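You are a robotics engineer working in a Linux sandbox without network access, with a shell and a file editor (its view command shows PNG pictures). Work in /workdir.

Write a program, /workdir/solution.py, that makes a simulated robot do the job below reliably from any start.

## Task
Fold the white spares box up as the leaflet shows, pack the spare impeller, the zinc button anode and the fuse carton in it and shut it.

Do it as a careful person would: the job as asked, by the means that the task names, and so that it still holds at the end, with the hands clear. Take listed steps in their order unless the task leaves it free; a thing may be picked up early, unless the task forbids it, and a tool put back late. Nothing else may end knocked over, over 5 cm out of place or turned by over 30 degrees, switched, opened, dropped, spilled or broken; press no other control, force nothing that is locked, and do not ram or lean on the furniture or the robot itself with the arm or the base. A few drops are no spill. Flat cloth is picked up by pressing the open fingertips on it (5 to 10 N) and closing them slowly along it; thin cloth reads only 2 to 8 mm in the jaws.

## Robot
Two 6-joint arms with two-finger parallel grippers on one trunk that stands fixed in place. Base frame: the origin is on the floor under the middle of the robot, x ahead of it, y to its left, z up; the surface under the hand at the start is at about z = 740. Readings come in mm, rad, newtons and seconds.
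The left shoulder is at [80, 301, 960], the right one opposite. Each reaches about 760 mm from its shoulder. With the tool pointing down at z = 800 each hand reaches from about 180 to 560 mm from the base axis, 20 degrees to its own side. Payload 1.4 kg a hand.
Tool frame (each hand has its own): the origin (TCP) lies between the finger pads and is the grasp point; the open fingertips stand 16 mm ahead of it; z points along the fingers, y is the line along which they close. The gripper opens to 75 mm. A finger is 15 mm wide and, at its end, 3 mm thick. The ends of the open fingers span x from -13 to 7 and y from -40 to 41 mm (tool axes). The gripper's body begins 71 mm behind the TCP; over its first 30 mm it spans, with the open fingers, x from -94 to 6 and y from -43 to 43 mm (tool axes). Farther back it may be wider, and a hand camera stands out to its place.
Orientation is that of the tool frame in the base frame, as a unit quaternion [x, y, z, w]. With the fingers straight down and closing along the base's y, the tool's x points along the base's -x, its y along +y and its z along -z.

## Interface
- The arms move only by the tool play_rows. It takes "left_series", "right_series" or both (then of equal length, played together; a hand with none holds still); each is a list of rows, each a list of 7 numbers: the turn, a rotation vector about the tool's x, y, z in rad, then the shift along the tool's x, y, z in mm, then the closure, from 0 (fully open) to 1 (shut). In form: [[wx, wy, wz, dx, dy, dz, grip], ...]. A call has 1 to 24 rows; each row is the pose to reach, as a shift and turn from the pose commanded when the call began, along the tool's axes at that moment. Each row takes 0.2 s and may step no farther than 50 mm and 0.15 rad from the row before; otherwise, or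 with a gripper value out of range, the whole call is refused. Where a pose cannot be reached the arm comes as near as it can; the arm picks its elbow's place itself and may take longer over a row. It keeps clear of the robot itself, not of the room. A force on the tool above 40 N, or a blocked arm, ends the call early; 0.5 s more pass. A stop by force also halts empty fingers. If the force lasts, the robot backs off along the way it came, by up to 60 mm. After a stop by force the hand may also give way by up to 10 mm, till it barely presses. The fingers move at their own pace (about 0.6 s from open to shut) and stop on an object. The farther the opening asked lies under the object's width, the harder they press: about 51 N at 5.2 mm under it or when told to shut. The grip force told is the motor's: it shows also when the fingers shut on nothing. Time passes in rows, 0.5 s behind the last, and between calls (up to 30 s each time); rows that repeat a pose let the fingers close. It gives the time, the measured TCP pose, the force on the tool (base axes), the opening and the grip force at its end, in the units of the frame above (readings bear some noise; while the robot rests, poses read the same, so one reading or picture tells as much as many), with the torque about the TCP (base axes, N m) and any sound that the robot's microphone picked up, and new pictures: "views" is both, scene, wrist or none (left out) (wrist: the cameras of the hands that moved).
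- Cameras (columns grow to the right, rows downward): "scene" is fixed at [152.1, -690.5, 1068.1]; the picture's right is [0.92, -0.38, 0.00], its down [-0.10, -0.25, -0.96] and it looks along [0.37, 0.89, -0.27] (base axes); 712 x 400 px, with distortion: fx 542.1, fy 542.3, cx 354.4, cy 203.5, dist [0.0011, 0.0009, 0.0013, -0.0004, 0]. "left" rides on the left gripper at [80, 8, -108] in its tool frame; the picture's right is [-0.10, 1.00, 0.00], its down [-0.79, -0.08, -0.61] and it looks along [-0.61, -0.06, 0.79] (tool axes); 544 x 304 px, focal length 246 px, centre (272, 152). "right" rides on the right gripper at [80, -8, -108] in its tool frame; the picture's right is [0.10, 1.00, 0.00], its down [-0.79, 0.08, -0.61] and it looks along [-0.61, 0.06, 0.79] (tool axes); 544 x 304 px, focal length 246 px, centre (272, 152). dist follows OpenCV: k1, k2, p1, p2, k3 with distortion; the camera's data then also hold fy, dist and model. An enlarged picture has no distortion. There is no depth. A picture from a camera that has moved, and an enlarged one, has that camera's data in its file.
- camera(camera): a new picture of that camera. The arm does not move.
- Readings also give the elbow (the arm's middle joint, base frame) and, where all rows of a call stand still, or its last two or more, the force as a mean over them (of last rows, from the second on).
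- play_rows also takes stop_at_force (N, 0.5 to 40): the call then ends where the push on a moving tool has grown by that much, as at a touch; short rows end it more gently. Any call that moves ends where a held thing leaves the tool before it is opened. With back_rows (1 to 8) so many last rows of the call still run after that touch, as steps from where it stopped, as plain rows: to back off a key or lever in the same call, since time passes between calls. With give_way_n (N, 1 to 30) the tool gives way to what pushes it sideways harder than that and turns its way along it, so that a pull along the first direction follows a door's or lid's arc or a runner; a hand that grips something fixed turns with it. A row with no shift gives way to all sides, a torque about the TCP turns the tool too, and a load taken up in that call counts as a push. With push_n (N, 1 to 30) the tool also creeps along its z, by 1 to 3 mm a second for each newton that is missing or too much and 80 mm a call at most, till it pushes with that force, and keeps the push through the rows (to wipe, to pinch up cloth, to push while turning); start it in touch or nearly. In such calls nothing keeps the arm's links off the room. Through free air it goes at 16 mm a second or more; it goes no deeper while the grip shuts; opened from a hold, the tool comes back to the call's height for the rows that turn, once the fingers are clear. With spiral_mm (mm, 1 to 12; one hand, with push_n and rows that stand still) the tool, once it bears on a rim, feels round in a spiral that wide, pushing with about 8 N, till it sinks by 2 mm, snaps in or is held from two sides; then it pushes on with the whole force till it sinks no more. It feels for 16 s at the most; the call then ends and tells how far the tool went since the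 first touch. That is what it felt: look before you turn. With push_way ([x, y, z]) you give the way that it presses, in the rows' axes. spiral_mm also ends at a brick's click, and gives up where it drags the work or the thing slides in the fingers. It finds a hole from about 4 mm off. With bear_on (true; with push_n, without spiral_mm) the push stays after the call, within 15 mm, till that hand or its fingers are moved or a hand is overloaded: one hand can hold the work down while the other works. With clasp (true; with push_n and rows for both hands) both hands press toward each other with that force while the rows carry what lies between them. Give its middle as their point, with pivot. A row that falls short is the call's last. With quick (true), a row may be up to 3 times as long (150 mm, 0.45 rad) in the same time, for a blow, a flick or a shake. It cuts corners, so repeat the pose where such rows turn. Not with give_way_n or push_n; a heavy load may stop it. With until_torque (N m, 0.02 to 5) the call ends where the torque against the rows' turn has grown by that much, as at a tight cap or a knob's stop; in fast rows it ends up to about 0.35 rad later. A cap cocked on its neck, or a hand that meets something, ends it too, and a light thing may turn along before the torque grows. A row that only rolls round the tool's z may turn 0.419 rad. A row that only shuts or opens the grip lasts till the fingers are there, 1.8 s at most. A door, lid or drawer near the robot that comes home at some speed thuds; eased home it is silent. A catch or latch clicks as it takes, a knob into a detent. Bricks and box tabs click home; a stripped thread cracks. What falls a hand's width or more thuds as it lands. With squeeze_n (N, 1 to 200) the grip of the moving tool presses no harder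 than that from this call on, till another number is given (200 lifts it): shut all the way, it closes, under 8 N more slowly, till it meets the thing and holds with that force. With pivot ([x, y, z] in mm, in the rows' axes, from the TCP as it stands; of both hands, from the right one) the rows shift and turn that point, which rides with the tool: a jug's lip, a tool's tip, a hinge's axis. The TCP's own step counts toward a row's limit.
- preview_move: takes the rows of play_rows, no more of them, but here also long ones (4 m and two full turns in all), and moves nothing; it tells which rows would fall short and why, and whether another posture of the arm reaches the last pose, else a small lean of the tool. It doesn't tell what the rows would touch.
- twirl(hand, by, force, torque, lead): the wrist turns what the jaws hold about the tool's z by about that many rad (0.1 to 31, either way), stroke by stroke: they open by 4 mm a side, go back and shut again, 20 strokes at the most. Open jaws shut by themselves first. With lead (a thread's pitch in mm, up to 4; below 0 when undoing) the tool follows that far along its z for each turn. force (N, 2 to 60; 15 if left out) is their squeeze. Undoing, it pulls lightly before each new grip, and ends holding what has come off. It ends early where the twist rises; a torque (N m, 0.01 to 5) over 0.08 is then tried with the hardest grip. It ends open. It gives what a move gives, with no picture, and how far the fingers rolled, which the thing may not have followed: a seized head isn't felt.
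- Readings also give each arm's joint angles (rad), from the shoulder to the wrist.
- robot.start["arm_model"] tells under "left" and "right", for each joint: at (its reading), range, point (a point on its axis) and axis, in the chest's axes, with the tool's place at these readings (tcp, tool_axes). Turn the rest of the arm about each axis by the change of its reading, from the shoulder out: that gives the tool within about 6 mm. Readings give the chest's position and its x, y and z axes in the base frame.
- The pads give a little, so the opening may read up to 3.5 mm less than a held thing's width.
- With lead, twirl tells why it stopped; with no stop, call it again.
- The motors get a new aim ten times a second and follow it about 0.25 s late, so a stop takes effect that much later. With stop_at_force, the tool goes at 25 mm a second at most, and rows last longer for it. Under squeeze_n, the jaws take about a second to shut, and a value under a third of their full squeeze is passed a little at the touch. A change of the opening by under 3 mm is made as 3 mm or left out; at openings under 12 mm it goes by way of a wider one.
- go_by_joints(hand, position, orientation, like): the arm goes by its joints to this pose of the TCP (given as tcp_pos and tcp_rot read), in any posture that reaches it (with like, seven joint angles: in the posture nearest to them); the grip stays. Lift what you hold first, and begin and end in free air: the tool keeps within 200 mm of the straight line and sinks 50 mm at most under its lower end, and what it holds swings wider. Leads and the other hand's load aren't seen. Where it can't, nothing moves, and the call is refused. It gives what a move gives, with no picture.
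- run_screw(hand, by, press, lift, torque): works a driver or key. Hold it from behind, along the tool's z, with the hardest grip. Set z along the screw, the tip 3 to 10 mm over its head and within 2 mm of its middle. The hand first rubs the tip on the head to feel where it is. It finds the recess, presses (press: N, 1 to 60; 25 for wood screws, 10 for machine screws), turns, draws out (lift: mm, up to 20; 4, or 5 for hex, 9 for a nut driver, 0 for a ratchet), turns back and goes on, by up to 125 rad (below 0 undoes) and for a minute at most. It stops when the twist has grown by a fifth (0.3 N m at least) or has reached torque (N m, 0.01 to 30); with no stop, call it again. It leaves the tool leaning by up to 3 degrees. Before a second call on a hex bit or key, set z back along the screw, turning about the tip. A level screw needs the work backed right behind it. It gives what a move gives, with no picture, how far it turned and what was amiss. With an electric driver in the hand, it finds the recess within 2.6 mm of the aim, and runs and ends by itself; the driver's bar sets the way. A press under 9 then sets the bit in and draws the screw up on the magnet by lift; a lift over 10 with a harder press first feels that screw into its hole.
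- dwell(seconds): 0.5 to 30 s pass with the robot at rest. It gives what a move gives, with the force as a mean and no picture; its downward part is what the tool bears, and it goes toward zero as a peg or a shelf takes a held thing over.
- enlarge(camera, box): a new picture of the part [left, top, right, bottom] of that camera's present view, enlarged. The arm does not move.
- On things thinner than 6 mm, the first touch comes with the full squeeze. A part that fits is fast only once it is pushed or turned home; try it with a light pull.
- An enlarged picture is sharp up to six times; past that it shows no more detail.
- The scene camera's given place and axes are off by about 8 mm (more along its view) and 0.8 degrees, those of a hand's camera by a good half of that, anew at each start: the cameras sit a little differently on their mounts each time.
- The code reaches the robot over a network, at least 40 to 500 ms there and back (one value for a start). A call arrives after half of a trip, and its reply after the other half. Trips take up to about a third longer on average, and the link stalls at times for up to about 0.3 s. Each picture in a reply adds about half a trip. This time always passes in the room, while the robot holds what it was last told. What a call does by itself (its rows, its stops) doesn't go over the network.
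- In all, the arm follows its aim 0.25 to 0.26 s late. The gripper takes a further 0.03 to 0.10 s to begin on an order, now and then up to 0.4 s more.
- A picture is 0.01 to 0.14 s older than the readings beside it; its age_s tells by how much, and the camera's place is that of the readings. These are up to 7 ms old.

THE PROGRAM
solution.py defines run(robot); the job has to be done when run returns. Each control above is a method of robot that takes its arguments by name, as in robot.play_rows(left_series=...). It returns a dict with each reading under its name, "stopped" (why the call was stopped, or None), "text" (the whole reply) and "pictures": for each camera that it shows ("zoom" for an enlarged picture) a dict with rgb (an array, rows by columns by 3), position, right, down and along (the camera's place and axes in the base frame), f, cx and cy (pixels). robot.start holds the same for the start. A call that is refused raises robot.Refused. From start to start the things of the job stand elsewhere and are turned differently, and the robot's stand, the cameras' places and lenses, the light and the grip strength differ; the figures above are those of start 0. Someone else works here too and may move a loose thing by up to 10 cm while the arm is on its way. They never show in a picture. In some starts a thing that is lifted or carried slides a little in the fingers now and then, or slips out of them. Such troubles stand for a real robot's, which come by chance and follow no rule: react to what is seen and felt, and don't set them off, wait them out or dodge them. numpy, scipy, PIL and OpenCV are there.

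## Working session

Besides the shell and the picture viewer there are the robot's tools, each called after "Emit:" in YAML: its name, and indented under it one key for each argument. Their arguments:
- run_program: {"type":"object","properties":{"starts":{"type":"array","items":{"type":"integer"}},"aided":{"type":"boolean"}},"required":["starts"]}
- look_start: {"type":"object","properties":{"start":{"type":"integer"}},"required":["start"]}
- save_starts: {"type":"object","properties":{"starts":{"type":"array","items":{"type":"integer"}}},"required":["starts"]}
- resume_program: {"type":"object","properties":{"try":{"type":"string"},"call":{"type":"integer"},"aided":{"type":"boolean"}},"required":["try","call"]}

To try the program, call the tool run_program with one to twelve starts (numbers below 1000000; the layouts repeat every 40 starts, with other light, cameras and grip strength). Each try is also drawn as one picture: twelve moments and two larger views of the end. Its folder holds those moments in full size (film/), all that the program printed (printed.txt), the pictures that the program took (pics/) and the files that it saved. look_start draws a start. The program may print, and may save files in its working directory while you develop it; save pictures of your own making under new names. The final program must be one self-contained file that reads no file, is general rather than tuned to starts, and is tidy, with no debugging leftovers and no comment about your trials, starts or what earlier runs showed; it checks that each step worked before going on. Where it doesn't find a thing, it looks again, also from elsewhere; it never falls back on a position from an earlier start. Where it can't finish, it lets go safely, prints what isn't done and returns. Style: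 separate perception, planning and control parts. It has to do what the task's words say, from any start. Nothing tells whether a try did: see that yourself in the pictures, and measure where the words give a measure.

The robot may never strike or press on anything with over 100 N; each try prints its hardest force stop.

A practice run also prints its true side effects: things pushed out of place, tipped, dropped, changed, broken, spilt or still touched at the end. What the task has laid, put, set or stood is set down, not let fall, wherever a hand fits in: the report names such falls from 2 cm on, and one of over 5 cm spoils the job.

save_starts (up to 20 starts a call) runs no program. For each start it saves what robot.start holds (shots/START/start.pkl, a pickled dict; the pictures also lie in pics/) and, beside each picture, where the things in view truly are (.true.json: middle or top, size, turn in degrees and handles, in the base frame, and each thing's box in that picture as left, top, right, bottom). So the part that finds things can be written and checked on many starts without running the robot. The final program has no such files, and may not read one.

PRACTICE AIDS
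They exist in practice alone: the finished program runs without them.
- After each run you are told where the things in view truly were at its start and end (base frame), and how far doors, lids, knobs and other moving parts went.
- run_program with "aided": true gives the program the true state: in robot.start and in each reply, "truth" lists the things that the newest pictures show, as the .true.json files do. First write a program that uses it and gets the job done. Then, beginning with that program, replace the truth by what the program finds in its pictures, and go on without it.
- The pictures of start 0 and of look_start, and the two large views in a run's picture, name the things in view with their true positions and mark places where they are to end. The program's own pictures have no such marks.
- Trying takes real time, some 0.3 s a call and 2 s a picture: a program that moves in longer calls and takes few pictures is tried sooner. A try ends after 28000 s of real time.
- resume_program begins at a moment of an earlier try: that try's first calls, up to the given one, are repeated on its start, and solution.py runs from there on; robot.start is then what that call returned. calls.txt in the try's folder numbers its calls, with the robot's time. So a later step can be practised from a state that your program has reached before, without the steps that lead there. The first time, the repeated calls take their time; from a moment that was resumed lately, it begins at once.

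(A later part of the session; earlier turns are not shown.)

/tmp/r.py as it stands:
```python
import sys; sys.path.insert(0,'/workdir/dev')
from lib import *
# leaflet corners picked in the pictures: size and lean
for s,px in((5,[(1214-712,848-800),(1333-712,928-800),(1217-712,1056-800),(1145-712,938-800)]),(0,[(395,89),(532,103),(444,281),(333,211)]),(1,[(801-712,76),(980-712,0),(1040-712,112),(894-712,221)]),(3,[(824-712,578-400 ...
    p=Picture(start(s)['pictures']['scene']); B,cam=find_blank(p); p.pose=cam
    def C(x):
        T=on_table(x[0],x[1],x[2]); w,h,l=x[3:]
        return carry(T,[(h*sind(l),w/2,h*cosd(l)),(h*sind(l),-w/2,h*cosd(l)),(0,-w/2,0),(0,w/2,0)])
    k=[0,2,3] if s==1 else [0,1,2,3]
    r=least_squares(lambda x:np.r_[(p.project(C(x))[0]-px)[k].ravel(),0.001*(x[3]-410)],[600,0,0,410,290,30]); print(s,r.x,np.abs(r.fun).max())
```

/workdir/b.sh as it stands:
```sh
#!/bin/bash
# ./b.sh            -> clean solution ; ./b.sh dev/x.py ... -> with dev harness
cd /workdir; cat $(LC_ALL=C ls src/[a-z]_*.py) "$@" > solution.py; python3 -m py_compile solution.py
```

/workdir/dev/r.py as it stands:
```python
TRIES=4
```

```bash
cd /workdir && ./b.sh dev/h.py dev/r.py && for b in 086 090 092 097; do echo -n "$b: "; for d in runs/${b}_*; do n=${d##*start}; echo -n "$n($((n%40))) "; done; echo; done; cat dev/h.py | head -150; ls runs | tail -15; df -h /workdir | tail -1
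```

```text
086: 143(23) 144(24) 145(25) 146(26) 147(27) 150(30) 151(31) 152(32) 153(33) 154(34) 155(35) 157(37) 
090: 161(1) 163(3) 172(12) 178(18) 180(20) 182(22) 183(23) 189(29) 193(33) 194(34) 198(38) 199(39) 
092: 207(7) 208(8) 209(9) 214(14) 215(15) 216(16) 217(17) 221(21) 222(22) 229(29) 233(33) 239(39) 
097: 240(0) 241(1) 242(2) 244(4) 245(5) 246(6) 250(10) 259(19) 263(23) 264(24) 266(26) 269(29) 


# ---------------- development harness ----------------
import pickle, os, sys, time, types, traceback, gzip
np.set_printoptions(precision=1, suppress=True, linewidth=220)
MID = None; TRIES = 2; RESUME = None; UNTIL = None; TRUST = False
_LOG = open('log.txt', 'w')
def log(*a): print(*a, file=_LOG, flush=True)
_m = types.ModuleType('sol'); sys.modules['sol'] = _m
def _export():
    for k, v in list(globals().items()):
        if isinstance(v, type) and not v.__module__.startswith(('scipy', 'numpy')): v.__module__ = 'sol'; setattr(_m, k, v)
CENTRES={'':('floor',(0,0)),'right back ear':('back ear+',(123,102.6)),'left back ear':('back ear-',(-123,102.6)),'right lid wing':('wing+',(112.3,204.6)),'left lid wing':('wing-',(-112.3,204.6)),'back wall':('back',(0,103.2)),'right side':('side+',(123.1,0)),'left side':('side-',(-123.1,0)),'lid':('lid',(0,201.3)),'inner wall':('inner',(0,-162.5)),'wall top':('top',(0,-133.1)),'front wall':('front',(0,-103.2)),'lid flap':('flap',(0,294.7)),'right front ear':('front ear+',(123,-102.5)),'left front ear':('front ear-',(-123,-102.5))}
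ITEMS={'spare impeller':'impeller','zinc button anode':'anode','fuse carton':'carton'}
def short(k): return k.replace(' ear','E').replace('front','f').replace('back','b').replace('side','s').replace('wing','w').replace('inner','in')
def _felt(self, hand):
    """The force that the fingertip exerts, from how far the soft joints have given way."""
    give = self.told[hand] - self.trim[hand] - self.joints(hand)
    spring = tip_jacobian(hand, self.joints(hand)).T / STIFFNESS[:, None]
    return np.linalg.lstsq(spring / DRAG[:, None], give / DRAG, rcond=None)[0]

Arms.felt=_felt
class Truth:
    def __init__(s): s.B=None; s.ang=dict.fromkeys(CREASES,0.0); s.W=np.eye(4); s.items={}; s.fresh=set(); s.tilt=0
    def update(s,L):
        T={t['name'].replace('white spares box','').strip():t for t in L}
        for k,n in ITEMS.items():
            if k in T: s.items[n]=(T[k]['centre'],T[k].get('yaw',0),T[k].get('tilt',0))
        if '' in T:
            s.tilt=T[''].get('tilt',0)
            s.B=on_table(*T['']['centre'][:2],T['']['yaw'])
        fresh={CENTRES[k][0] for k,t in T.items() if 'now' in t and k in CENTRES}
        for k,t in T.items():
            if 'now' in t and k in CENTRES: s.ang[CENTRES[k][0]]=t['now']
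        s.fresh|=fresh
        seen=[(CENTRES[k],t['centre']) for k,t in T.items() if k in CENTRES]
        if len(seen)>2 and s.B is not None:
            free=[n for n in('back','lid','side+','side-','front','top') if n not in fresh]
            x0=np.r_[s.B[:2,3],yaw_of(s.B),[s.ang[n] for n in free]]
            def f(x):
                P=panel_poses(on_table(*x[:3]),{**s.ang,**dict(zip(free,x[3:]))})
                return np.r_[np.concatenate([carry(P[n],[*c,1.5])-q for (n,c),q in seen]),0.05*(x-x0)]
            s.B=on_table(*least_squares(f,x0).x[:3])
class Counted:
    def __init__(s,robot,calls=0): s.inner=robot; s.calls=calls; s.start=robot.start; s.Refused=robot.Refused; s.truth=Truth()
    def __getattr__(s,n):
        f=getattr(s.inner,n)
        def g(**k):
            s.calls+=1; r=f(**k)
            if n=='camera' and r.get('truth'): s.truth.update(r['truth'])
            for l in r.get('text','').split('\n'):
                if l and not re.match(r' *(clock|left_|right_|chest|left joints|right joints|stops so far)',l) and n not in('camera','enlarge'): log('   TEXT',s.calls,l.replace('hand out of reach, approached as far as the arm can','OOR').replace('the arm would meet','meets').replace('(the readings are from after the stop); the commanded pose is now the measured one','')[:170])
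            return r
        return g
def pl(T): return f"({T[0,3]:.0f},{T[1,3]:.0f},{yaw_of(T):.1f})"
def angs(a,keys=None): return ' '.join(f"{short(k)}={v:.0f}" for k,v in a.items() if (abs(v)>2.5 if keys is None else k in keys))
def wrap_method(cls,name):
    def deco(f):
        old=getattr(cls,name); setattr(cls,name,lambda self,*a,**k:f(old,self,*a,**k)); return f
    return deco
LOOKS=[]
_locate_box=locate_box
def locate_box(pictures,place,angles,before,loose):
    st=_locate_box(pictures,place,angles,before,loose); LOOKS.append((list(pictures),place,dict(angles),dict(before),st)); return st
@wrap_method(Job,'set_down')
def _sd(old,j,T,place):
    if LOOKS and len(LOOKS[-1][0])==1: f=LOOKS[-1][4]; log('  glance',j.arms.robot.calls,f"mis {f.misfit():.2f}",np.array(gap(f.shape.place,j.place)))
    old(j,T,place)
def slim(p):
    q=copy.copy(p); q.classes=None; return q
@wrap_method(Worker,'look')
def _look(old,j,hands,subject=(),doubt=1.0):
    r=j.arms.robot; t=r.truth; t.fresh=set(); LOOKS.clear(); t0=time.process_time()
    try: old(j,hands,subject,doubt)
    finally:
        if LOOKS:
            pics,place,angles,bef,fit=LOOKS[-1]; st=fit.shape; s=f"  look {r.calls} {hands[0][0]}{len(pics)} {pl(st.place)} mis {fit.misfit():.2f} d{Doubt(st,subject,j.loose(),pics).left().max():.1f} {angs(st.angles,subject)} [{time.process_time()-t0:.0f}s]"
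            if t.B is not None:
                D=inverse(t.W@t.B)@st.place; s+=f" err({D[0,3]:.1f},{D[1,3]:.1f},{yaw_of(D):.1f}) "+' '.join(f"{short(k)}:{st.angles[k]:.0f}/{t.ang[k]:.0f}" for k in CREASES if k in t.fresh and(abs(st.angles[k]-t.ang[k])>3.5 or k in subject))+(f' tilt{t.tilt}' if t.tilt else '')
            log(s)
            with gzip.open(f'look{r.calls:04d}.pkl.gz','wb',compresslevel=1) as f: pickle.dump(dict(pics=[slim(p) for p in pics],pal=j.palettes,place=place,angles=angles,before=bef,state=(st.place,st.angles),B=None if t.B is None else t.W@t.B,ang=dict(t.ang),fresh=set(t.fresh)),f)
    if TRUST and t.B is not None: j.set_place(t.W@t.B); j.angles.update({k:t.ang[k] for k in t.fresh})
@wrap_method(Worker,'see_spares')
def _see(old,j,p,*x):
    f=old(j,p,*x); t=j.arms.robot.truth
    with gzip.open(f'spare{j.arms.robot.calls:04d}.pkl.gz','wb',compresslevel=1) as g: pickle.dump(dict(pic=slim(p),pal=j.palettes,place=j.place,angles=dict(j.angles),packed=set(j.packed),found=f,spares=dict(j.spares),true={n:(carry(t.W,v[0]),v[1],v[2]) for n,v in t.items.items()}),g)
    log('  spares',j.arms.robot.calls,p.camera[0],*[f"{n}{pl(j.spares[n])}"+(f" err{(j.spares[n][:3,3]-carry(t.W,t.items[n][0]))[:2]}" if n in t.items else '') for n in f]); return f
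@wrap_method(Worker,'perform')
def _perform(old,j,script):
    c=j.arms.robot.calls
    try: old(j,script)
    finally: log('  script',getattr(script,'name',''),f"{c}-{j.arms.robot.calls}",f"w{j.arms.width(script.hand):.1f}")
_sinit=Script.__init__
def _named(self,*a,**k): _sinit(self,*a,**k); self.name=sys._getframe(1).f_code.co_name
Script.__init__=_named
_print=print
def print(*a,**k):
    _print(*a,**k)
    if not k: _print('  PRINT',*a,file=_LOG,flush=True)
@wrap_method(Arms,'ease')
def _ease(old,a,h):
    f=np.array(a.reply[h+'_wrist_force']); old(a,h); log('   hold reads',f,'->',np.array(a.reply[h+'_wrist_force']),'push',a.push[h])
@wrap_method(Job,'grasp')
def _grasp(old,j,name,plan):
    tr=old(j,name,plan); log('  grasp',name,j.arms.robot.calls,tr and (tr.hand,pl(tr.take),round(np.degrees(np.arccos(-tr.take[2,2]))),'->',pl(tr.put),round(j.arms.width(tr.hand),1))); return tr
@wrap_method(Job,'calibrate')
def _cal(old,j,hand,count):
    c=j.arms.robot.calls; p=old(j,hand,count); t=j.arms.robot.truth
    if t.B is not None: t.W=j.place@inverse(t.B)
    log('  calibrate',hand,f"{c}-{j.arms.robot.calls}",pl(j.place),'true',t.B is not None and pl(t.B),'misfit',round(j.calibration.solve(1),2),'tips',j.calibration.fingertips.get(hand) is not None); return p
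SENT=[]; PEEK=[]; SPLIT=[0]
def peek(a,tag=''):
    r=a.robot; t=r.truth; t.fresh=set()
    for c in PEEK[0]: r.camera(camera=c)
    log('    peek',r.calls,tag,pl(t.W@t.B),' '.join(f"{short(k)}={t.ang[k]:.1f}" for k in PEEK[1] if k in t.fresh),f'tilt{t.tilt}' if t.tilt else '',*[f"{h[0]}:d{(a.at(h)-a.goal(h))[:3,3].round().astype(int)} r{np.degrees(spin_of((inverse(a.goal(h))@a.at(h))[:3,:3])).round().astype(int)} f{a.felt(h).round().astype(int)} w{a.width(h):.1f} g{a.reply[h+'_gripper_force']:.0f}" for h in PEEK[2]])
@wrap_method(Arms,'move')
def _move(old,a,ways,*x,**k):
    if PEEK and SPLIT[0] and len(ways)==1:
        (h,w),=ways.items()
        for i in range(0,len(w),SPLIT[0]): old(a,{h:w[i:i+SPLIT[0]]},*x,**k); peek(a)
        return
    old(a,ways,*x,**k)
    if PEEK: peek(a)
@wrap_method(Arms,'send')
def _send(old,a,orders,o):
    try: return old(a,orders,o)
    finally: SENT.append((a.robot.calls,{h:(a.at(h),a.goal(h),a.felt(h),a.width(h),a.push[h],np.array(a.reply[h+'_wrist_force'])) for h in HANDS},list(orders)))
def checkpoint(j,k):
    r=j.arms.robot; reply=j.arms.reply; j.arms.robot=None; j.arms.reply={k:v for k,v in reply.items() if k not in('pictures','truth')}
    try:
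        with gzip.open(f'stage{k:02d}.pkl.gz','wb',compresslevel=1) as f: pickle.dump((j,r.calls,r.truth),f)
    finally: j.arms.robot=r; j.arms.reply=reply
def run(robot):
    _export(); first=0
    if RESUME:
        opts=[(f,pickle.load(gzip.open(f))) for f in ['/workdir/runs/%s/stage%02d.pkl.gz'%x for x in RESUME]]
        name,(job,calls,truth)=min(opts,key=lambda o:abs(o[1][0].arms.reply['clock']-robot.start['clock'])+100*np.abs(np.array(o[1][0].arms.reply['left_joint angles'])-robot.start['left_joint angles']).sum())
        log('resumed',name); job.__dict__.setdefault('packed',set())
        pass; job.arms.robot=Counted(robot,calls); job.arms.robot.truth=truth; job.arms.reply=robot.start; job.__dict__.setdefault('locked',()); job.arms.__dict__.setdefault('carried',None); first=int(name.split('stage')[1][:2])+1
        for pal in job.palettes.values():
            if not hasattr(pal,'patch'): pal.patch=job.place[:3,3]+[(x,y,0) for x in range(-60,451,12) for y in range(-400,401,12)]
        if isinstance(job.site,tuple): job.site=job.site[0]
        if MID:
            for h in HANDS: job.arms.take_up(h); job.arms.grip[h]=closure(job.arms.width(h)); job.arms.anchor(h)
            job.held,job.busy,job.seen=None,set(),False; MID(job)
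        keep=job.angles; job.angles=dict.fromkeys(CREASES,0.0); job.sites=plan_sites(job,job.models); job.angles=keep
        log('  sites',' | '.join(f"{n} {pl(s.place)}={s.score:.0f}" for n,s in job.sites.items()))
    else: job=Job(Arms(Counted(robot)))
    r=job.arms.robot; what='start'
    try:
094_start215
095_start215
096_start207
097_start240
097_start241
097_start242
097_start244
097_start245
097_start246
097_start250
097_start259
097_start263
097_start264
097_start266
097_start269
/dev/vda        252G  9.5G   72G  12% /
```

Emit:
run_program:
  starts: [291,293,308,316,309,305,307,310,311,312,315,317]
  aided: true

```text
start 291: the program ran to its end; ended at 1618 s after 508 calls; force stops 0; side effects: none; picture: runs/098_start291/film.png
truly, at the start (base frame, mm): white spares box middle [363.0, 138.0, 741.0], turned 170.0 degrees; spare impeller middle [519.0, 429.0, 751.0], turned -82.0 degrees; white spares box inside top [363.0, 137.0, 743.0], turned 170.0 degrees; zinc button anode middle [410.0, 358.0, 750.0], turned -162.0 degrees; fuse carton middle [384.0, -401.0, 750.0], turned -66.0 degrees; white spares box right back ear middle [224.0, 59.0, 741.0], turned to 0.0 degrees (shut 90.0, open 0.0); white spares box right front ear middle [260.0, 261.0, 741.0], turned to -0.0 degrees (shut 90.0, open 0.0); white spares box right lid wing middle [217.0, -44.0, 741.0], turned to 0.0 degrees (shut 90.0, open 0.0); white spares box front wall middle [381.0, 240.0, 741.0], turned to -0.0 degrees (shut 90.0, open 0.0); white spares box back wall middle [345.0, 36.0, 741.0], turned to -0.0 degrees (shut 90.0, open 0.0); white spares box wall top middle [386.0, 269.0, 741.0], turned to -0.0 degrees (shut 90.0, open 0.0); white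 spares box lid middle [328.0, -60.0, 741.0], turned to 0.0 degrees (shut 90.0, open 0.0); white spares box inner wall middle [391.0, 298.0, 741.0], turned to -0.0 degrees (shut 90.0, open 0.0); white spares box right side middle [242.0, 160.0, 741.0], turned to 0.0 degrees (shut 90.0, open 0.0); white spares box lid flap middle [312.0, -152.0, 741.0], turned to 0.0 degrees (shut 90.0, open 0.0); white spares box left lid wing middle [438.0, -83.0, 741.0], turned to 0.0 degrees (shut 90.0, open 0.0)
truly, at the end (base frame, mm): white spares box middle [402.0, 102.0, 741.0], turned -174.0 degrees; white spares box wall top middle [394.0, 175.0, 795.0], turned to 88.0 degrees (shut 90.0, open 0.0); white spares box front wall middle [394.0, 178.0, 768.0], turned to 89.5 degrees (shut 90.0, open 0.0); white spares box lid flap middle [395.0, 167.0, 776.0], turned to 88.5 degrees (shut 90.0, open 0.0)
truly, parts that move: white spares box right back ear turns from 90 (shut) to 0 (open) degrees: 0 at the start, -24.9 to 146.1 on the way, 89.4 at the end; white spares box right front ear turns from 90 (shut) to 0 (open) degrees: -0 at the start, -26 to 146.3 on the way, 89.6 at the end; white spares box right lid wing turns from 90 (shut) to 0 (open) degrees: 0 at the start, 0 to 149.9 on the way, 89.2 at the end; white spares box front wall turns from 90 (shut) to 0 (open) degrees: -0 at the start, -0.1 to 90.5 on the way, 89.5 at the end; white spares box back wall turns from 90 (shut) to 0 (open) degrees: -0 at the start, -0.7 to 90.5 on the way, 87.5 at the end; white spares box wall top turns from 90 (shut) to 0 (open) degrees: -0 at the start, -0 to 97.6 on the way, 88 at the end; white spares box lid turns from 90 (shut) to 0 (open) degrees: 0 at the start, -0.3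 to 91 on the way, 91 at the end; white spares box inner wall turns from 90 (shut) to 0 (open) degrees: -0 at the start, -0 to 109.4 on the way, 91.2 at the end
ALL DONE 507

start 293: the program ran to its end; ended at 1635 s after 563 calls; force stops 0; side effects: none; picture: runs/098_start293/film.png
truly, at the start (base frame, mm): white spares box middle [478.0, 161.0, 741.0], turned -152.0 degrees; spare impeller middle [532.0, 413.0, 751.0], turned 109.0 degrees; white spares box inside top [479.0, 160.0, 743.0], turned -152.0 degrees; zinc button anode middle [629.0, 386.0, 750.0], turned 0.0 degrees; fuse carton middle [466.0, -264.0, 750.0], turned 130.0 degrees; white spares box right back ear middle [417.0, 13.0, 741.0], turned to 0.0 degrees (shut 90.0, open 0.0); white spares box right side middle [369.0, 104.0, 741.0], turned to 0.0 degrees (shut 90.0, open 0.0); white spares box right lid wing middle [474.0, -72.0, 741.0], turned to 0.0 degrees (shut 90.0, open 0.0); white spares box right front ear middle [321.0, 195.0, 741.0], turned to -0.0 degrees (shut 90.0, open 0.0); white spares box back wall middle [526.0, 70.0, 741.0], turned to -0.0 degrees (shut 90.0, open 0.0); white spares box lid middle [571.0, -17.0, 741.0], turned to 0.0 degrees (shut 90.0, open 0.0); white spares box front wall middle [430.0, 253.0, 741.0], turned to -0.0 degrees (shut 90.0, open 0.0); white spares box wall top middle [416.0, 279.0, 741.0], turned to -0.0 degrees (shut 90.0, open 0.0); white spares box inner wall middle [402.0, 305.0, 741.0], turned to -0.0 degrees (shut 90.0, open 0.0); white spares box lid flap middle [615.0, -100.0, 741.0], turned to 0.0 degrees (shut 90.0, open 0.0); white spares box left back ear middle [634.0, 127.0, 741.0], turned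 to 0.0 degrees (shut 90.0, open 0.0)
truly, at the end (base frame, mm): white spares box middle [432.0, 103.0, 741.0], turned -180.0 degrees
truly, parts that move: white spares box right back ear turns from 90 (shut) to 0 (open) degrees: 0 at the start, -26.2 to 146.3 on the way, 89.6 at the end; white spares box right side turns from 90 (shut) to 0 (open) degrees: 0 at the start, -1.6 to 145.6 on the way, 89.4 at the end; white spares box right lid wing turns from 90 (shut) to 0 (open) degrees: 0 at the start, 0 to 149.3 on the way, 89 at the end; white spares box right front ear turns from 90 (shut) to 0 (open) degrees: -0 at the start, -27.1 to 145.5 on the way, 89.6 at the end; white spares box back wall turns from 90 (shut) to 0 (open) degrees: -0 at the start, -0.6 to 90.5 on the way, 90 at the end; white spares box lid turns from 90 (shut) to 0 (open) degrees: 0 at the start, -0.3 to 92 on the way, 92 at the end; white spares box front wall turns from 90 (shut) to 0 (open) degrees: -0 at the start, -0.1 to 90.5 on the way, 89.5 at the end; white spares box wall top turns from 90 (shut) to 0 (open) degrees: -0 at the start, -0 to 98.2 on the way, 88.5 at the end
A try failed, as stopped in row 21 (right hand): the arm was blocked (hand on something outside); the commanded pose is now the measured one
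ALL DONE 561

start 308: the program ran to its end; ended at 1614 s after 553 calls; force stops 0; side effects: none; picture: runs/098_start308/film.png
truly, at the start (base frame, mm): white spares box middle [290.0, 12.0, 741.0], turned -158.0 degrees; spare impeller middle [341.0, 291.0, 751.0], turned -137.0 degrees; white spares box inside top [291.0, 10.0, 743.0], turned -158.0 degrees; zinc button anode middle [251.0, 301.0, 750.0], turned 129.0 degrees; fuse carton middle [307.0, -373.0, 750.0], turned 71.0 degrees; white spares box back wall middle [329.0, -84.0, 741.0], turned to -0.0 degrees (shut 90.0, open 0.0); white spares box lid middle [367.0, -174.0, 741.0], turned to 0.0 degrees (shut 90.0, open 0.0); white spares box right back ear middle [215.0, -130.0, 741.0], turned to 0.0 degrees (shut 90.0, open 0.0); white spares box right lid wing middle [264.0, -220.0, 741.0], turned to 0.0 degrees (shut 90.0, open 0.0); white spares box left back ear middle [443.0, -36.0, 741.0], turned to 0.0 degrees (shut 90.0, open 0.0); white spares box wall top middle [240.0, 135.0, 741.0], turned to -0.0 degrees (shut 90.0, open 0.0); white spares box front wall middle [251.0, 107.0, 741.0], turned to -0.0 degrees (shut 90.0, open 0.0); white spares box left front ear middle [365.0, 153.0, 741.0], turned to -0.0 degrees (shut 90.0, open 0.0); white spares box inner wall middle [229.0, 162.0, 741.0], turned to -0.0 degrees (shut 90.0, open 0.0); white spares box left lid wing middle [472.0, -135.0, 741.0], turned to 0.0 degrees (shut 90.0, open 0.0); white spares box left side middle [404.0, 59.0, 741.0], turned to 0.0 degrees (shut 90.0, open 0.0)
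truly, at the end (base frame, mm): white spares box wall top middle [369.0, 214.0, 795.0], turned to 87.4 degrees (shut 90.0, open 0.0); white spares box front wall middle [368.0, 217.0, 768.0], turned to 89.5 degrees (shut 90.0, open 0.0); white spares box lid flap middle [370.0, 206.0, 775.0], turned to 88.3 degrees (shut 90.0, open 0.0); white spares box inner wall middle [369.0, 210.0, 769.0], turned to 91.8 degrees (shut 90.0, open 0.0)
truly, parts that move: white spares box back wall turns from 90 (shut) to 0 (open) degrees: -0 at the start, -0.8 to 90.5 on the way, 87.5 at the end; white spares box lid turns from 90 (shut) to 0 (open) degrees: 0 at the start, -0.3 to 91.3 on the way, 91.3 at the end; white spares box right back ear turns from 90 (shut) to 0 (open) degrees: 0 at the start, -27.9 to 146.2 on the way, 89.4 at the end; white spares box right lid wing turns from 90 (shut) to 0 (open) degrees: 0 at the start, 0 to 149.8 on the way, 89.2 at the end; white spares box left back ear turns from 90 (shut) to 0 (open) degrees: 0 at the start, -25.1 to 144.9 on the way, 89.4 at the end; white spares box wall top turns from 90 (shut) to 0 (open) degrees: -0 at the start, -0 to 98.4 on the way, 87.4 at the end; white spares box front wall turns from 90 (shut) to 0 (open) degrees: -0 at the start, -0.1 to 90.5 on the way, 89.5 at the end; white spares box left front ear turns from 90 (shut) to 0 (open) degrees: -0 at the start, -26.2 to 145.2 on the way, 89.6 at the end
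ALL DONE 552

start 316: the program ran to its end; ended at 1530 s after 539 calls; force stops 0; side effects: none; picture: runs/098_start316/film.png
truly, at the start (base frame, mm): white spares box middle [462.0, -2.0, 741.0], turned 49.0 degrees; spare impeller middle [576.0, 391.0, 751.0], turned 114.0 degrees; white spares box inside top [460.0, -1.0, 743.0], turned 49.0 degrees; zinc button anode middle [364.0, 328.0, 750.0], turned 77.0 degrees; fuse carton middle [590.0, -257.0, 750.0], turned 29.0 degrees; white spares box right lid wing middle [382.0, 217.0, 741.0], turned to 0.0 degrees (shut 90.0, open 0.0); white spares box lid flap middle [240.0, 192.0, 741.0], turned to -0.0 degrees (shut 90.0, open 0.0); white spares box lid middle [310.0, 131.0, 741.0], turned to -0.0 degrees (shut 90.0, open 0.0); white spares box right back ear middle [466.0, 158.0, 741.0], turned to 0.0 degrees (shut 90.0, open 0.0); white spares box left back ear middle [303.0, -27.0, 741.0], turned to 0.0 degrees (shut 90.0, open 0.0); white spares box back wall middle [384.0, 66.0, 741.0], turned to -0.0 degrees (shut 90.0, open 0.0); white spares box left side middle [380.0, -95.0, 741.0], turned to 0.0 degrees (shut 90.0, open 0.0); white spares box left lid wing middle [234.0, 48.0, 741.0], turned to 0.0 degrees (shut 90.0, open 0.0); white spares box left front ear middle [457.0, -162.0, 741.0], turned to -0.0 degrees (shut 90.0, open 0.0); white spares box right side middle [543.0, 90.0, 741.0], turned to -0.0 degrees (shut 90.0, open 0.0); white spares box front wall middle [539.0, -70.0, 741.0], turned to -0.0 degrees (shut 90.0, open 0.0)
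truly, at the end (base frame, mm): white spares box wall top middle [422.0, -174.0, 795.0], turned to 87.8 degrees (shut 90.0, open 0.0)
truly, parts that move: white spares box right lid wing turns from 90 (shut) to 0 (open) degrees: 0 at the start, 0 to 148.4 on the way, 88.5 at the end; white spares box lid flap turns from 90 (shut) to 0 (open) degrees: -0 at the start, -14.4 to 121.7 on the way, 86.5 at the end; white spares box lid turns from 90 (shut) to 0 (open) degrees: -0 at the start, -1.2 to 93.5 on the way, 93.3 at the end; white spares box right back ear turns from 90 (shut) to 0 (open) degrees: 0 at the start, -20.2 to 146.4 on the way, 89.5 at the end; white spares box left back ear turns from 90 (shut) to 0 (open) degrees: 0 at the start, -26 to 145.4 on the way, 89.5 at the end; white spares box back wall turns from 90 (shut) to 0 (open) degrees: -0 at the start, -0.3 to 90.5 on the way, 87.7 at the end; white spares box left side turns from 90 (shut) to 0 (open) degrees: 0 at the start, 0 to 145.6 on the way, 89.6 at the end; white spares box left lid wing turns from 90 (shut) to 0 (open) degrees: 0 at the start, 0 to 149.8 on the way, 89.2 at the end
ALL DONE 537

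start 309: the program ran to its end; ended at 469 s after 216 calls; force stops 0; side effects: none; picture: runs/098_start309/film.png
truly, at the start (base frame, mm): white spares box middle [294.0, -216.0, 741.0], turned -55.0 degrees; spare impeller middle [310.0, 36.0, 751.0], turned -51.0 degrees; white spares box inside top [295.0, -215.0, 743.0], turned -55.0 degrees; zinc button anode middle [572.0, -14.0, 750.0], turned -95.0 degrees; white spares box left back ear middle [307.0, -56.0, 741.0], turned to 0.0 degrees (shut 90.0, open 0.0); white spares box right front ear middle [281.0, -376.0, 741.0], turned to -0.0 degrees (shut 90.0, open 0.0); white spares box left side middle [223.0, -115.0, 741.0], turned to 0.0 degrees (shut 90.0, open 0.0); white spares box right side middle [365.0, -317.0, 741.0], turned to 0.0 degrees (shut 90.0, open 0.0); white spares box left lid wing middle [396.0, -6.0, 741.0], turned to 0.0 degrees (shut 90.0, open 0.0); white spares box wall top middle [185.0, -293.0, 741.0], turned to -0.0 degrees (shut 90.0, open 0.0); white spares box front wall middle [210.0, -275.0, 741.0], turned to -0.0 degrees (shut 90.0, open 0.0); white spares box inner wall middle [161.0, -310.0, 741.0], turned to -0.0 degrees (shut 90.0, open 0.0); white spares box back wall middle [378.0, -156.0, 741.0], turned to -0.0 degrees (shut 90.0, open 0.0); white spares box left front ear middle [139.0, -174.0, 741.0], turned to -0.0 degrees (shut 90.0, open 0.0); white spares box lid middle [458.0, -100.0, 741.0], turned to 0.0 degrees (shut 90.0, open 0.0); white spares box right back ear middle [449.0, -257.0, 741.0], turned to 0.0 degrees (shut 90.0, open 0.0)
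truly, at the end (base frame, mm): white spares box middle [294.0, -216.0, 741.0], turned -55.0 degrees; white spares box inside top [295.0, -215.0, 743.0], turned -55.0 degrees; fine line tape middle [262.0, -856.0, 749.0], turned -135.0 degrees; brad box middle [-35.0, -1153.0, 757.0], turned -129.0 degrees
truly, parts that move: white spares box left back ear turns from 90 (shut) to 0 (open) degrees: 0 at the start, 0 to 0 on the way, 0 at the end; white spares box right front ear turns from 90 (shut) to 0 (open) degrees: -0 at the start, -0 to -0 on the way, -0 at the end; white spares box left side turns from 90 (shut) to 0 (open) degrees: 0 at the start, 0 to 0 on the way, 0 at the end; white spares box right side turns from 90 (shut) to 0 (open) degrees: 0 at the start, 0 to 0 on the way, 0 at the end; white spares box left lid wing turns from 90 (shut) to 0 (open) degrees: 0 at the start, 0 to 0 on the way, 0 at the end; white spares box wall top turns from 90 (shut) to 0 (open) degrees: -0 at the start, -0 to -0 on the way, -0 at the end; white spares box front wall turns from 90 (shut) to 0 (open) degrees: -0 at the start, -0 to -0 on the way, -0 at the end; white spares box inner wall turns from 90 (shut) to 0 (open) degrees: -0 at the start, -0 to -0 on the way, -0 at the end
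FAILED look over the table 216 Trouble('the carton is not to be found')

start 305: the program ran to its end; ended at 1453 s after 530 calls; force stops 0; side effects: none; picture: runs/098_start305/film.png
truly, at the start (base frame, mm): white spares box middle [406.0, 219.0, 741.0], turned -169.0 degrees; spare impeller middle [317.0, 478.0, 751.0], turned 135.0 degrees; white spares box inside top [406.0, 218.0, 743.0], turned -169.0 degrees; zinc button anode middle [456.0, 499.0, 750.0], turned -137.0 degrees; fuse carton middle [408.0, -232.0, 750.0], turned 104.0 degrees; white spares box right lid wing middle [334.0, -2.0, 741.0], turned to 0.0 degrees (shut 90.0, open 0.0); white spares box right back ear middle [304.0, 96.0, 741.0], turned to 0.0 degrees (shut 90.0, open 0.0); white spares box lid middle [443.0, 22.0, 741.0], turned to 0.0 degrees (shut 90.0, open 0.0); white spares box back wall middle [425.0, 118.0, 741.0], turned to -0.0 degrees (shut 90.0, open 0.0); white spares box right side middle [285.0, 197.0, 741.0], turned to 0.0 degrees (shut 90.0, open 0.0); white spares box lid flap middle [461.0, -70.0, 741.0], turned to 0.0 degrees (shut 90.0, open 0.0); white spares box left lid wing middle [554.0, 39.0, 741.0], turned to 0.0 degrees (shut 90.0, open 0.0); white spares box right front ear middle [266.0, 297.0, 741.0], turned to -0.0 degrees (shut 90.0, open 0.0); white spares box left back ear middle [546.0, 142.0, 741.0], turned to 0.0 degrees (shut 90.0, open 0.0); white spares box inner wall middle [376.0, 379.0, 741.0], turned to -0.0 degrees (shut 90.0, open 0.0); white spares box front wall middle [387.0, 321.0, 741.0], turned to -0.0 degrees (shut 90.0, open 0.0)
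truly, at the end (base frame, mm): white spares box wall top middle [396.0, 195.0, 795.0], turned to 89.5 degrees (shut 90.0, open 0.0); white spares box front wall middle [396.0, 198.0, 768.0], turned to 89.5 degrees (shut 90.0, open 0.0); white spares box inner wall middle [396.0, 191.0, 768.0], turned to 89.8 degrees (shut 90.0, open 0.0)
truly, parts that move: white spares box right lid wing turns from 90 (shut) to 0 (open) degrees: 0 at the start, 0 to 149.7 on the way, 88.8 at the end; white spares box right back ear turns from 90 (shut) to 0 (open) degrees: 0 at the start, -27.9 to 145.8 on the way, 89.5 at the end; white spares box lid turns from 90 (shut) to 0 (open) degrees: 0 at the start, -0.4 to 92.6 on the way, 92.6 at the end; white spares box back wall turns from 90 (shut) to 0 (open) degrees: -0 at the start, -0.7 to 90.5 on the way, 87.6 at the end; white spares box right side turns from 90 (shut) to 0 (open) degrees: 0 at the start, 0 to 146.7 on the way, 89.4 at the end; white spares box lid flap turns from 90 (shut) to 0 (open) degrees: 0 at the start, -17 to 122.9 on the way, 87.1 at the end; white spares box left lid wing turns from 90 (shut) to 0 (open) degrees: 0 at the start, 0 to 150.1 on the way, 89 at the end; white spares box right front ear turns from 90 (shut) to 0 (open) degrees: -0 at the start, -28.8 to 145.4 on the way, 89.6 at the end
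ALL DONE 529

start 307: the program ran to its end; ended at 1584 s after 555 calls; force stops 0; side effects: none; picture: runs/098_start307/film.png
truly, at the start (base frame, mm): white spares box middle [395.0, 159.0, 741.0], turned 172.0 degrees; spare impeller middle [533.0, 408.0, 751.0], turned 21.0 degrees; white spares box inside top [394.0, 158.0, 743.0], turned 172.0 degrees; zinc button anode middle [434.0, 401.0, 750.0], turned -89.0 degrees; fuse carton middle [305.0, -253.0, 750.0], turned 48.0 degrees; white spares box right lid wing middle [254.0, -27.0, 741.0], turned to 0.0 degrees (shut 90.0, open 0.0); white spares box right back ear middle [258.0, 76.0, 741.0], turned to 0.0 degrees (shut 90.0, open 0.0); white spares box lid middle [365.0, -40.0, 741.0], turned to 0.0 degrees (shut 90.0, open 0.0); white spares box back wall middle [380.0, 57.0, 741.0], turned to -0.0 degrees (shut 90.0, open 0.0); white spares box lid flap middle [352.0, -132.0, 741.0], turned to 0.0 degrees (shut 90.0, open 0.0); white spares box right side middle [273.0, 177.0, 741.0], turned to 0.0 degrees (shut 90.0, open 0.0); white spares box left lid wing middle [476.0, -59.0, 741.0], turned to 0.0 degrees (shut 90.0, open 0.0); white spares box left back ear middle [501.0, 40.0, 741.0], turned to 0.0 degrees (shut 90.0, open 0.0); white spares box right front ear middle [288.0, 279.0, 741.0], turned to -0.0 degrees (shut 90.0, open 0.0); white spares box left side middle [517.0, 141.0, 741.0], turned to 0.0 degrees (shut 90.0, open 0.0); white spares box front wall middle [410.0, 262.0, 741.0], turned to -0.0 degrees (shut 90.0, open 0.0)
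truly, at the end (base frame, mm): white spares box wall top middle [409.0, 179.0, 795.0], turned to 88.8 degrees (shut 90.0, open 0.0)
truly, parts that move: white spares box right lid wing turns from 90 (shut) to 0 (open) degrees: 0 at the start, 0 to 150.1 on the way, 89.5 at the end; white spares box right back ear turns from 90 (shut) to 0 (open) degrees: 0 at the start, -27.9 to 146.8 on the way, 89.4 at the end; white spares box lid turns from 90 (shut) to 0 (open) degrees: 0 at the start, -0.3 to 91.5 on the way, 91.5 at the end; white spares box back wall turns from 90 (shut) to 0 (open) degrees: -0 at the start, -0.7 to 90.5 on the way, 87.5 at the end; white spares box lid flap turns from 90 (shut) to 0 (open) degrees: 0 at the start, -16.8 to 122.9 on the way, 88.1 at the end; white spares box right side turns from 90 (shut) to 0 (open) degrees: 0 at the start, 0 to 146.7 on the way, 89.4 at the end; white spares box left lid wing turns from 90 (shut) to 0 (open) degrees: 0 at the start, -0.8 to 150.4 on the way, 89.7 at the end; white spares box left back ear turns from 90 (shut) to 0 (open) degrees: 0 at the start, -26.5 to 145.9 on the way, 89.4 at the end
A try failed, as the left jaws read 0.0 mm where they should hold card
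ALL DONE 554

start 310: the program ran to its end; ended at 1411 s after 514 calls; force stops 0; side effects: none; picture: runs/098_start310/film.png
truly, at the start (base frame, mm): white spares box middle [421.0, 84.0, 741.0], turned -165.0 degrees; spare impeller middle [551.0, 377.0, 751.0], turned 107.0 degrees; white spares box inside top [421.0, 82.0, 743.0], turned -165.0 degrees; zinc button anode middle [309.0, 287.0, 750.0], turned 75.0 degrees; fuse carton middle [573.0, -365.0, 750.0], turned 155.0 degrees; white spares box right back ear middle [327.0, -46.0, 741.0], turned to 0.0 degrees (shut 90.0, open 0.0); white spares box right side middle [301.0, 53.0, 741.0], turned to 0.0 degrees (shut 90.0, open 0.0); white spares box right lid wing middle [363.0, -142.0, 741.0], turned to 0.0 degrees (shut 90.0, open 0.0); white spares box right front ear middle [276.0, 152.0, 741.0], turned to -0.0 degrees (shut 90.0, open 0.0); white spares box back wall middle [446.0, -16.0, 741.0], turned to -0.0 degrees (shut 90.0, open 0.0); white spares box front wall middle [395.0, 184.0, 741.0], turned to -0.0 degrees (shut 90.0, open 0.0); white spares box wall top middle [387.0, 213.0, 741.0], turned to -0.0 degrees (shut 90.0, open 0.0); white spares box inner wall middle [380.0, 241.0, 741.0], turned to -0.0 degrees (shut 90.0, open 0.0); white spares box lid middle [471.0, -111.0, 741.0], turned to 0.0 degrees (shut 90.0, open 0.0); white spares box lid flap middle [494.0, -201.0, 741.0], turned to 0.0 degrees (shut 90.0, open 0.0); white spares box left front ear middle [514.0, 214.0, 741.0], turned to -0.0 degrees (shut 90.0, open 0.0)
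truly, at the end (base frame, mm): 
truly, parts that move: white spares box right back ear turns from 90 (shut) to 0 (open) degrees: 0 at the start, -29.9 to 144.6 on the way, 89.4 at the end; white spares box right side turns from 90 (shut) to 0 (open) degrees: 0 at the start, 0 to 147.3 on the way, 89.3 at the end; white spares box right lid wing turns from 90 (shut) to 0 (open) degrees: 0 at the start, 0 to 150.1 on the way, 89.5 at the end; white spares box right front ear turns from 90 (shut) to 0 (open) degrees: -0 at the start, -31.1 to 144.8 on the way, 89.6 at the end; white spares box back wall turns from 90 (shut) to 0 (open) degrees: -0 at the start, -1.2 to 90.5 on the way, 87.6 at the end; white spares box front wall turns from 90 (shut) to 0 (open) degrees: -0 at the start, -0.1 to 90.5 on the way, 89.5 at the end; white spares box wall top turns from 90 (shut) to 0 (open) degrees: -0 at the start, -0 to 98.2 on the way, 87.2 at the end; white spares box inner wall turns from 90 (shut) to 0 (open) degrees: -0 at the start, -0 to 110.8 on the way, 92 at the end
ALL DONE 513

start 311: the program ran to its end; ended at 1551 s after 518 calls; force stops 0; side effects: none; picture: runs/098_start311/film.png
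truly, at the start (base frame, mm): white spares box middle [327.0, 205.0, 741.0], turned 166.0 degrees; spare impeller middle [289.0, 479.0, 751.0], turned 30.0 degrees; white spares box inside top [327.0, 204.0, 743.0], turned 166.0 degrees; zinc button anode middle [372.0, 413.0, 750.0], turned -89.0 degrees; fuse carton middle [383.0, -241.0, 750.0], turned 134.0 degrees; white spares box lid middle [280.0, 10.0, 741.0], turned to 0.0 degrees (shut 90.0, open 0.0); white spares box back wall middle [303.0, 105.0, 741.0], turned to -0.0 degrees (shut 90.0, open 0.0); white spares box lid flap middle [258.0, -81.0, 741.0], turned to 0.0 degrees (shut 90.0, open 0.0); white spares box right lid wing middle [170.0, 33.0, 741.0], turned to 0.0 degrees (shut 90.0, open 0.0); white spares box inner wall middle [366.0, 363.0, 741.0], turned to -0.0 degrees (shut 90.0, open 0.0); white spares box left lid wing middle [388.0, -20.0, 741.0], turned to 0.0 degrees (shut 90.0, open 0.0); white spares box wall top middle [359.0, 335.0, 741.0], turned to -0.0 degrees (shut 90.0, open 0.0); white spares box right back ear middle [184.0, 135.0, 741.0], turned to 0.0 degrees (shut 90.0, open 0.0); white spares box right front ear middle [232.0, 334.0, 741.0], turned to -0.0 degrees (shut 90.0, open 0.0); white spares box front wall middle [352.0, 306.0, 741.0], turned to -0.0 degrees (shut 90.0, open 0.0); white spares box left back ear middle [423.0, 77.0, 741.0], turned to 0.0 degrees (shut 90.0, open 0.0)
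truly, at the end (base frame, mm): white spares box wall top middle [407.0, 178.0, 795.0], turned to 87.6 degrees (shut 90.0, open 0.0)
truly, parts that move: white spares box lid turns from 90 (shut) to 0 (open) degrees: 0 at the start, -0.4 to 92.1 on the way, 92.1 at the end; white spares box back wall turns from 90 (shut) to 0 (open) degrees: -0 at the start, -0.9 to 90.5 on the way, 87.6 at the end; white spares box lid flap turns from 90 (shut) to 0 (open) degrees: 0 at the start, -16.6 to 122 on the way, 87.6 at the end; white spares box right lid wing turns from 90 (shut) to 0 (open) degrees: 0 at the start, 0 to 150.7 on the way, 89.4 at the end; white spares box inner wall turns from 90 (shut) to 0 (open) degrees: -0 at the start, -0 to 110.5 on the way, 91.6 at the end; white spares box left lid wing turns from 90 (shut) to 0 (open) degrees: 0 at the start, -0.6 to 150 on the way, 89.2 at the end; white spares box wall top turns from 90 (shut) to 0 (open) degrees: -0 at the start, -0 to 98.3 on the way, 87.6 at the end; white spares box right back ear turns from 90 (shut) to 0 (open) degrees: 0 at the start, -27.9 to 146.6 on the way, 89.4 at the end
ALL DONE 517

start 312: the program ran to its end; ended at 1431 s after 532 calls; force stops 0; side effects: none; picture: runs/098_start312/film.png
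truly, at the start (base frame, mm): white spares box middle [339.0, 78.0, 741.0], turned -146.0 degrees; spare impeller middle [330.0, 428.0, 751.0], turned -97.0 degrees; white spares box inside top [340.0, 77.0, 743.0], turned -146.0 degrees; zinc button anode middle [533.0, 167.0, 750.0], turned -131.0 degrees; fuse carton middle [398.0, -443.0, 750.0], turned -22.0 degrees; white spares box right back ear middle [295.0, -76.0, 741.0], turned to 0.0 degrees (shut 90.0, open 0.0); white spares box left front ear middle [384.0, 232.0, 741.0], turned to -0.0 degrees (shut 90.0, open 0.0); white spares box right side middle [237.0, 9.0, 741.0], turned to 0.0 degrees (shut 90.0, open 0.0); white spares box front wall middle [281.0, 164.0, 741.0], turned to -0.0 degrees (shut 90.0, open 0.0); white spares box wall top middle [264.0, 188.0, 741.0], turned to -0.0 degrees (shut 90.0, open 0.0); white spares box inner wall middle [248.0, 213.0, 741.0], turned to -0.0 degrees (shut 90.0, open 0.0); white spares box left side middle [441.0, 147.0, 741.0], turned to 0.0 degrees (shut 90.0, open 0.0); white spares box back wall middle [397.0, -8.0, 741.0], turned to -0.0 degrees (shut 90.0, open 0.0); white spares box right lid wing middle [361.0, -154.0, 741.0], turned to 0.0 degrees (shut 90.0, open 0.0); white spares box right front ear middle [180.0, 94.0, 741.0], turned to -0.0 degrees (shut 90.0, open 0.0); white spares box lid middle [452.0, -89.0, 741.0], turned to 0.0 degrees (shut 90.0, open 0.0)
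truly, at the end (base frame, mm): white spares box wall top middle [408.0, 197.0, 795.0], turned to 87.6 degrees (shut 90.0, open 0.0)
truly, parts that move: white spares box right back ear turns from 90 (shut) to 0 (open) degrees: 0 at the start, -27.9 to 145.6 on the way, 89.4 at the end; white spares box left front ear turns from 90 (shut) to 0 (open) degrees: -0 at the start, -27.9 to 145.8 on the way, 89.6 at the end; white spares box right side turns from 90 (shut) to 0 (open) degrees: 0 at the start, 0 to 146.7 on the way, 89.4 at the end; white spares box front wall turns from 90 (shut) to 0 (open) degrees: -0 at the start, -0.1 to 90.5 on the way, 89.5 at the end; white spares box wall top turns from 90 (shut) to 0 (open) degrees: -0 at the start, -0 to 98.2 on the way, 87.6 at the end; white spares box inner wall turns from 90 (shut) to 0 (open) degrees: -0 at the start, -0.1 to 110.1 on the way, 91.6 at the end; white spares box left side turns from 90 (shut) to 0 (open) degrees: 0 at the start, 0 to 146.1 on the way, 89.4 at the end; white spares box back wall turns from 90 (shut) to 0 (open) degrees: -0 at the start, -0.8 to 90.5 on the way, 87.6 at the end
A try failed, as the anode is not in the jaws
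ALL DONE 531

start 315: the program ran to its end; ended at 1565 s after 536 calls; force stops 0; side effects: none; picture: runs/098_start315/film.png
truly, at the start (base frame, mm): white spares box middle [354.0, 55.0, 741.0], turned -178.0 degrees; spare impeller middle [314.0, 360.0, 751.0], turned 137.0 degrees; white spares box inside top [354.0, 53.0, 743.0], turned -178.0 degrees; zinc button anode middle [408.0, 293.0, 750.0], turned 128.0 degrees; fuse carton middle [422.0, -425.0, 750.0], turned 141.0 degrees; white spares box right back ear middle [234.0, -52.0, 741.0], turned to 0.0 degrees (shut 90.0, open 0.0); white spares box back wall middle [357.0, -48.0, 741.0], turned to -0.0 degrees (shut 90.0, open 0.0); white spares box right lid wing middle [248.0, -153.0, 741.0], turned to 0.0 degrees (shut 90.0, open 0.0); white spares box right side middle [231.0, 51.0, 741.0], turned to -0.0 degrees (shut 90.0, open 0.0); white spares box lid middle [361.0, -146.0, 741.0], turned to 0.0 degrees (shut 90.0, open 0.0); white spares box inner wall middle [348.0, 217.0, 741.0], turned to -0.0 degrees (shut 90.0, open 0.0); white spares box wall top middle [349.0, 188.0, 741.0], turned to -0.0 degrees (shut 90.0, open 0.0); white spares box front wall middle [350.0, 158.0, 741.0], turned to -0.0 degrees (shut 90.0, open 0.0); white spares box lid flap middle [364.0, -240.0, 741.0], turned to 0.0 degrees (shut 90.0, open 0.0); white spares box right front ear middle [227.0, 153.0, 741.0], turned to -0.0 degrees (shut 90.0, open 0.0); white spares box left back ear middle [480.0, -43.0, 741.0], turned to 0.0 degrees (shut 90.0, open 0.0)
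truly, at the end (base frame, mm): white spares box wall top middle [417.0, 176.0, 795.0], turned to 88.1 degrees (shut 90.0, open 0.0)
truly, parts that move: white spares box right back ear turns from 90 (shut) to 0 (open) degrees: 0 at the start, -24.9 to 145.3 on the way, 89.4 at the end; white spares box back wall turns from 90 (shut) to 0 (open) degrees: -0 at the start, -1 to 90.5 on the way, 87.5 at the end; white spares box right lid wing turns from 90 (shut) to 0 (open) degrees: 0 at the start, 0 to 149.6 on the way, 89.2 at the end; white spares box right side turns from 90 (shut) to 0 (open) degrees: -0 at the start, -0 to 145.2 on the way, 89.3 at the end; white spares box lid turns from 90 (shut) to 0 (open) degrees: 0 at the start, -0.3 to 91 on the way, 91 at the end; white spares box inner wall turns from 90 (shut) to 0 (open) degrees: -0 at the start, -0 to 110.2 on the way, 91.1 at the end; white spares box wall top turns from 90 (shut) to 0 (open) degrees: -0 at the start, -0 to 98.3 on the way, 88.1 at the end; white spares box front wall turns from 90 (shut) to 0 (open) degrees: -0 at the start, -0.1 to 90.5 on the way, 89.5 at the end
A try failed, as stopped in row 5 (left hand): the held thing left the tool; the commanded pose is now the measured one
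ALL DONE 535

start 317: the program ran to its end; ended at 1623 s after 608 calls; force stops 0; side effects: none; picture: runs/098_start317/film.png
truly, at the start (base frame, mm): white spares box middle [454.0, -30.0, 741.0], turned -143.0 degrees; spare impeller middle [611.0, 333.0, 751.0], turned 112.0 degrees; white spares box inside top [455.0, -31.0, 743.0], turned -143.0 degrees; zinc button anode middle [618.0, 234.0, 750.0], turned -72.0 degrees; fuse carton middle [448.0, -363.0, 750.0], turned -159.0 degrees; white spares box right lid wing middle [486.0, -261.0, 741.0], turned to 0.0 degrees (shut 90.0, open 0.0); white spares box right back ear middle [416.0, -186.0, 741.0], turned to 0.0 degrees (shut 90.0, open 0.0); white spares box right side middle [355.0, -103.0, 741.0], turned to 0.0 degrees (shut 90.0, open 0.0)
truly, at the end (base frame, mm): white spares box wall top middle [391.0, 192.0, 795.0], turned to 87.5 degrees (shut 90.0, open 0.0); white spares box front wall middle [391.0, 196.0, 768.0], turned to 89.5 degrees (shut 90.0, open 0.0)
truly, parts that move: white spares box right lid wing turns from 90 (shut) to 0 (open) degrees: 0 at the start, 0 to 149.8 on the way, 88.9 at the end; white spares box right back ear turns from 90 (shut) to 0 (open) degrees: 0 at the start, -27.9 to 145.2 on the way, 89.4 at the end; white spares box right side turns from 90 (shut) to 0 (open) degrees: 0 at the start, 0 to 146.8 on the way, 89.3 at the end; white spares box inner wall turns from 90 (shut) to 0 (open) degrees: -0 at the start, -0 to 111.4 on the way, 91.7 at the end; white spares box wall top turns from 90 (shut) to 0 (open) degrees: -0 at the start, -0.1 to 98.2 on the way, 87.5 at the end; white spares box front wall turns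 from 90 (shut) to 0 (open) degrees: -0 at the start, -0.1 to 90.5 on the way, 89.5 at the end; white spares box left front ear turns from 90 (shut) to 0 (open) degrees: -0 at the start, -26.7 to 145.6 on the way, 89.6 at the end; white spares box right front ear turns from 90 (shut) to 0 (open) degrees: -0 at the start, -28.9 to 145.3 on the way, 89.6 at the end
A try failed, as the card does not stay folded
A try failed, as the impeller is not in the jaws
ALL DONE 607
```

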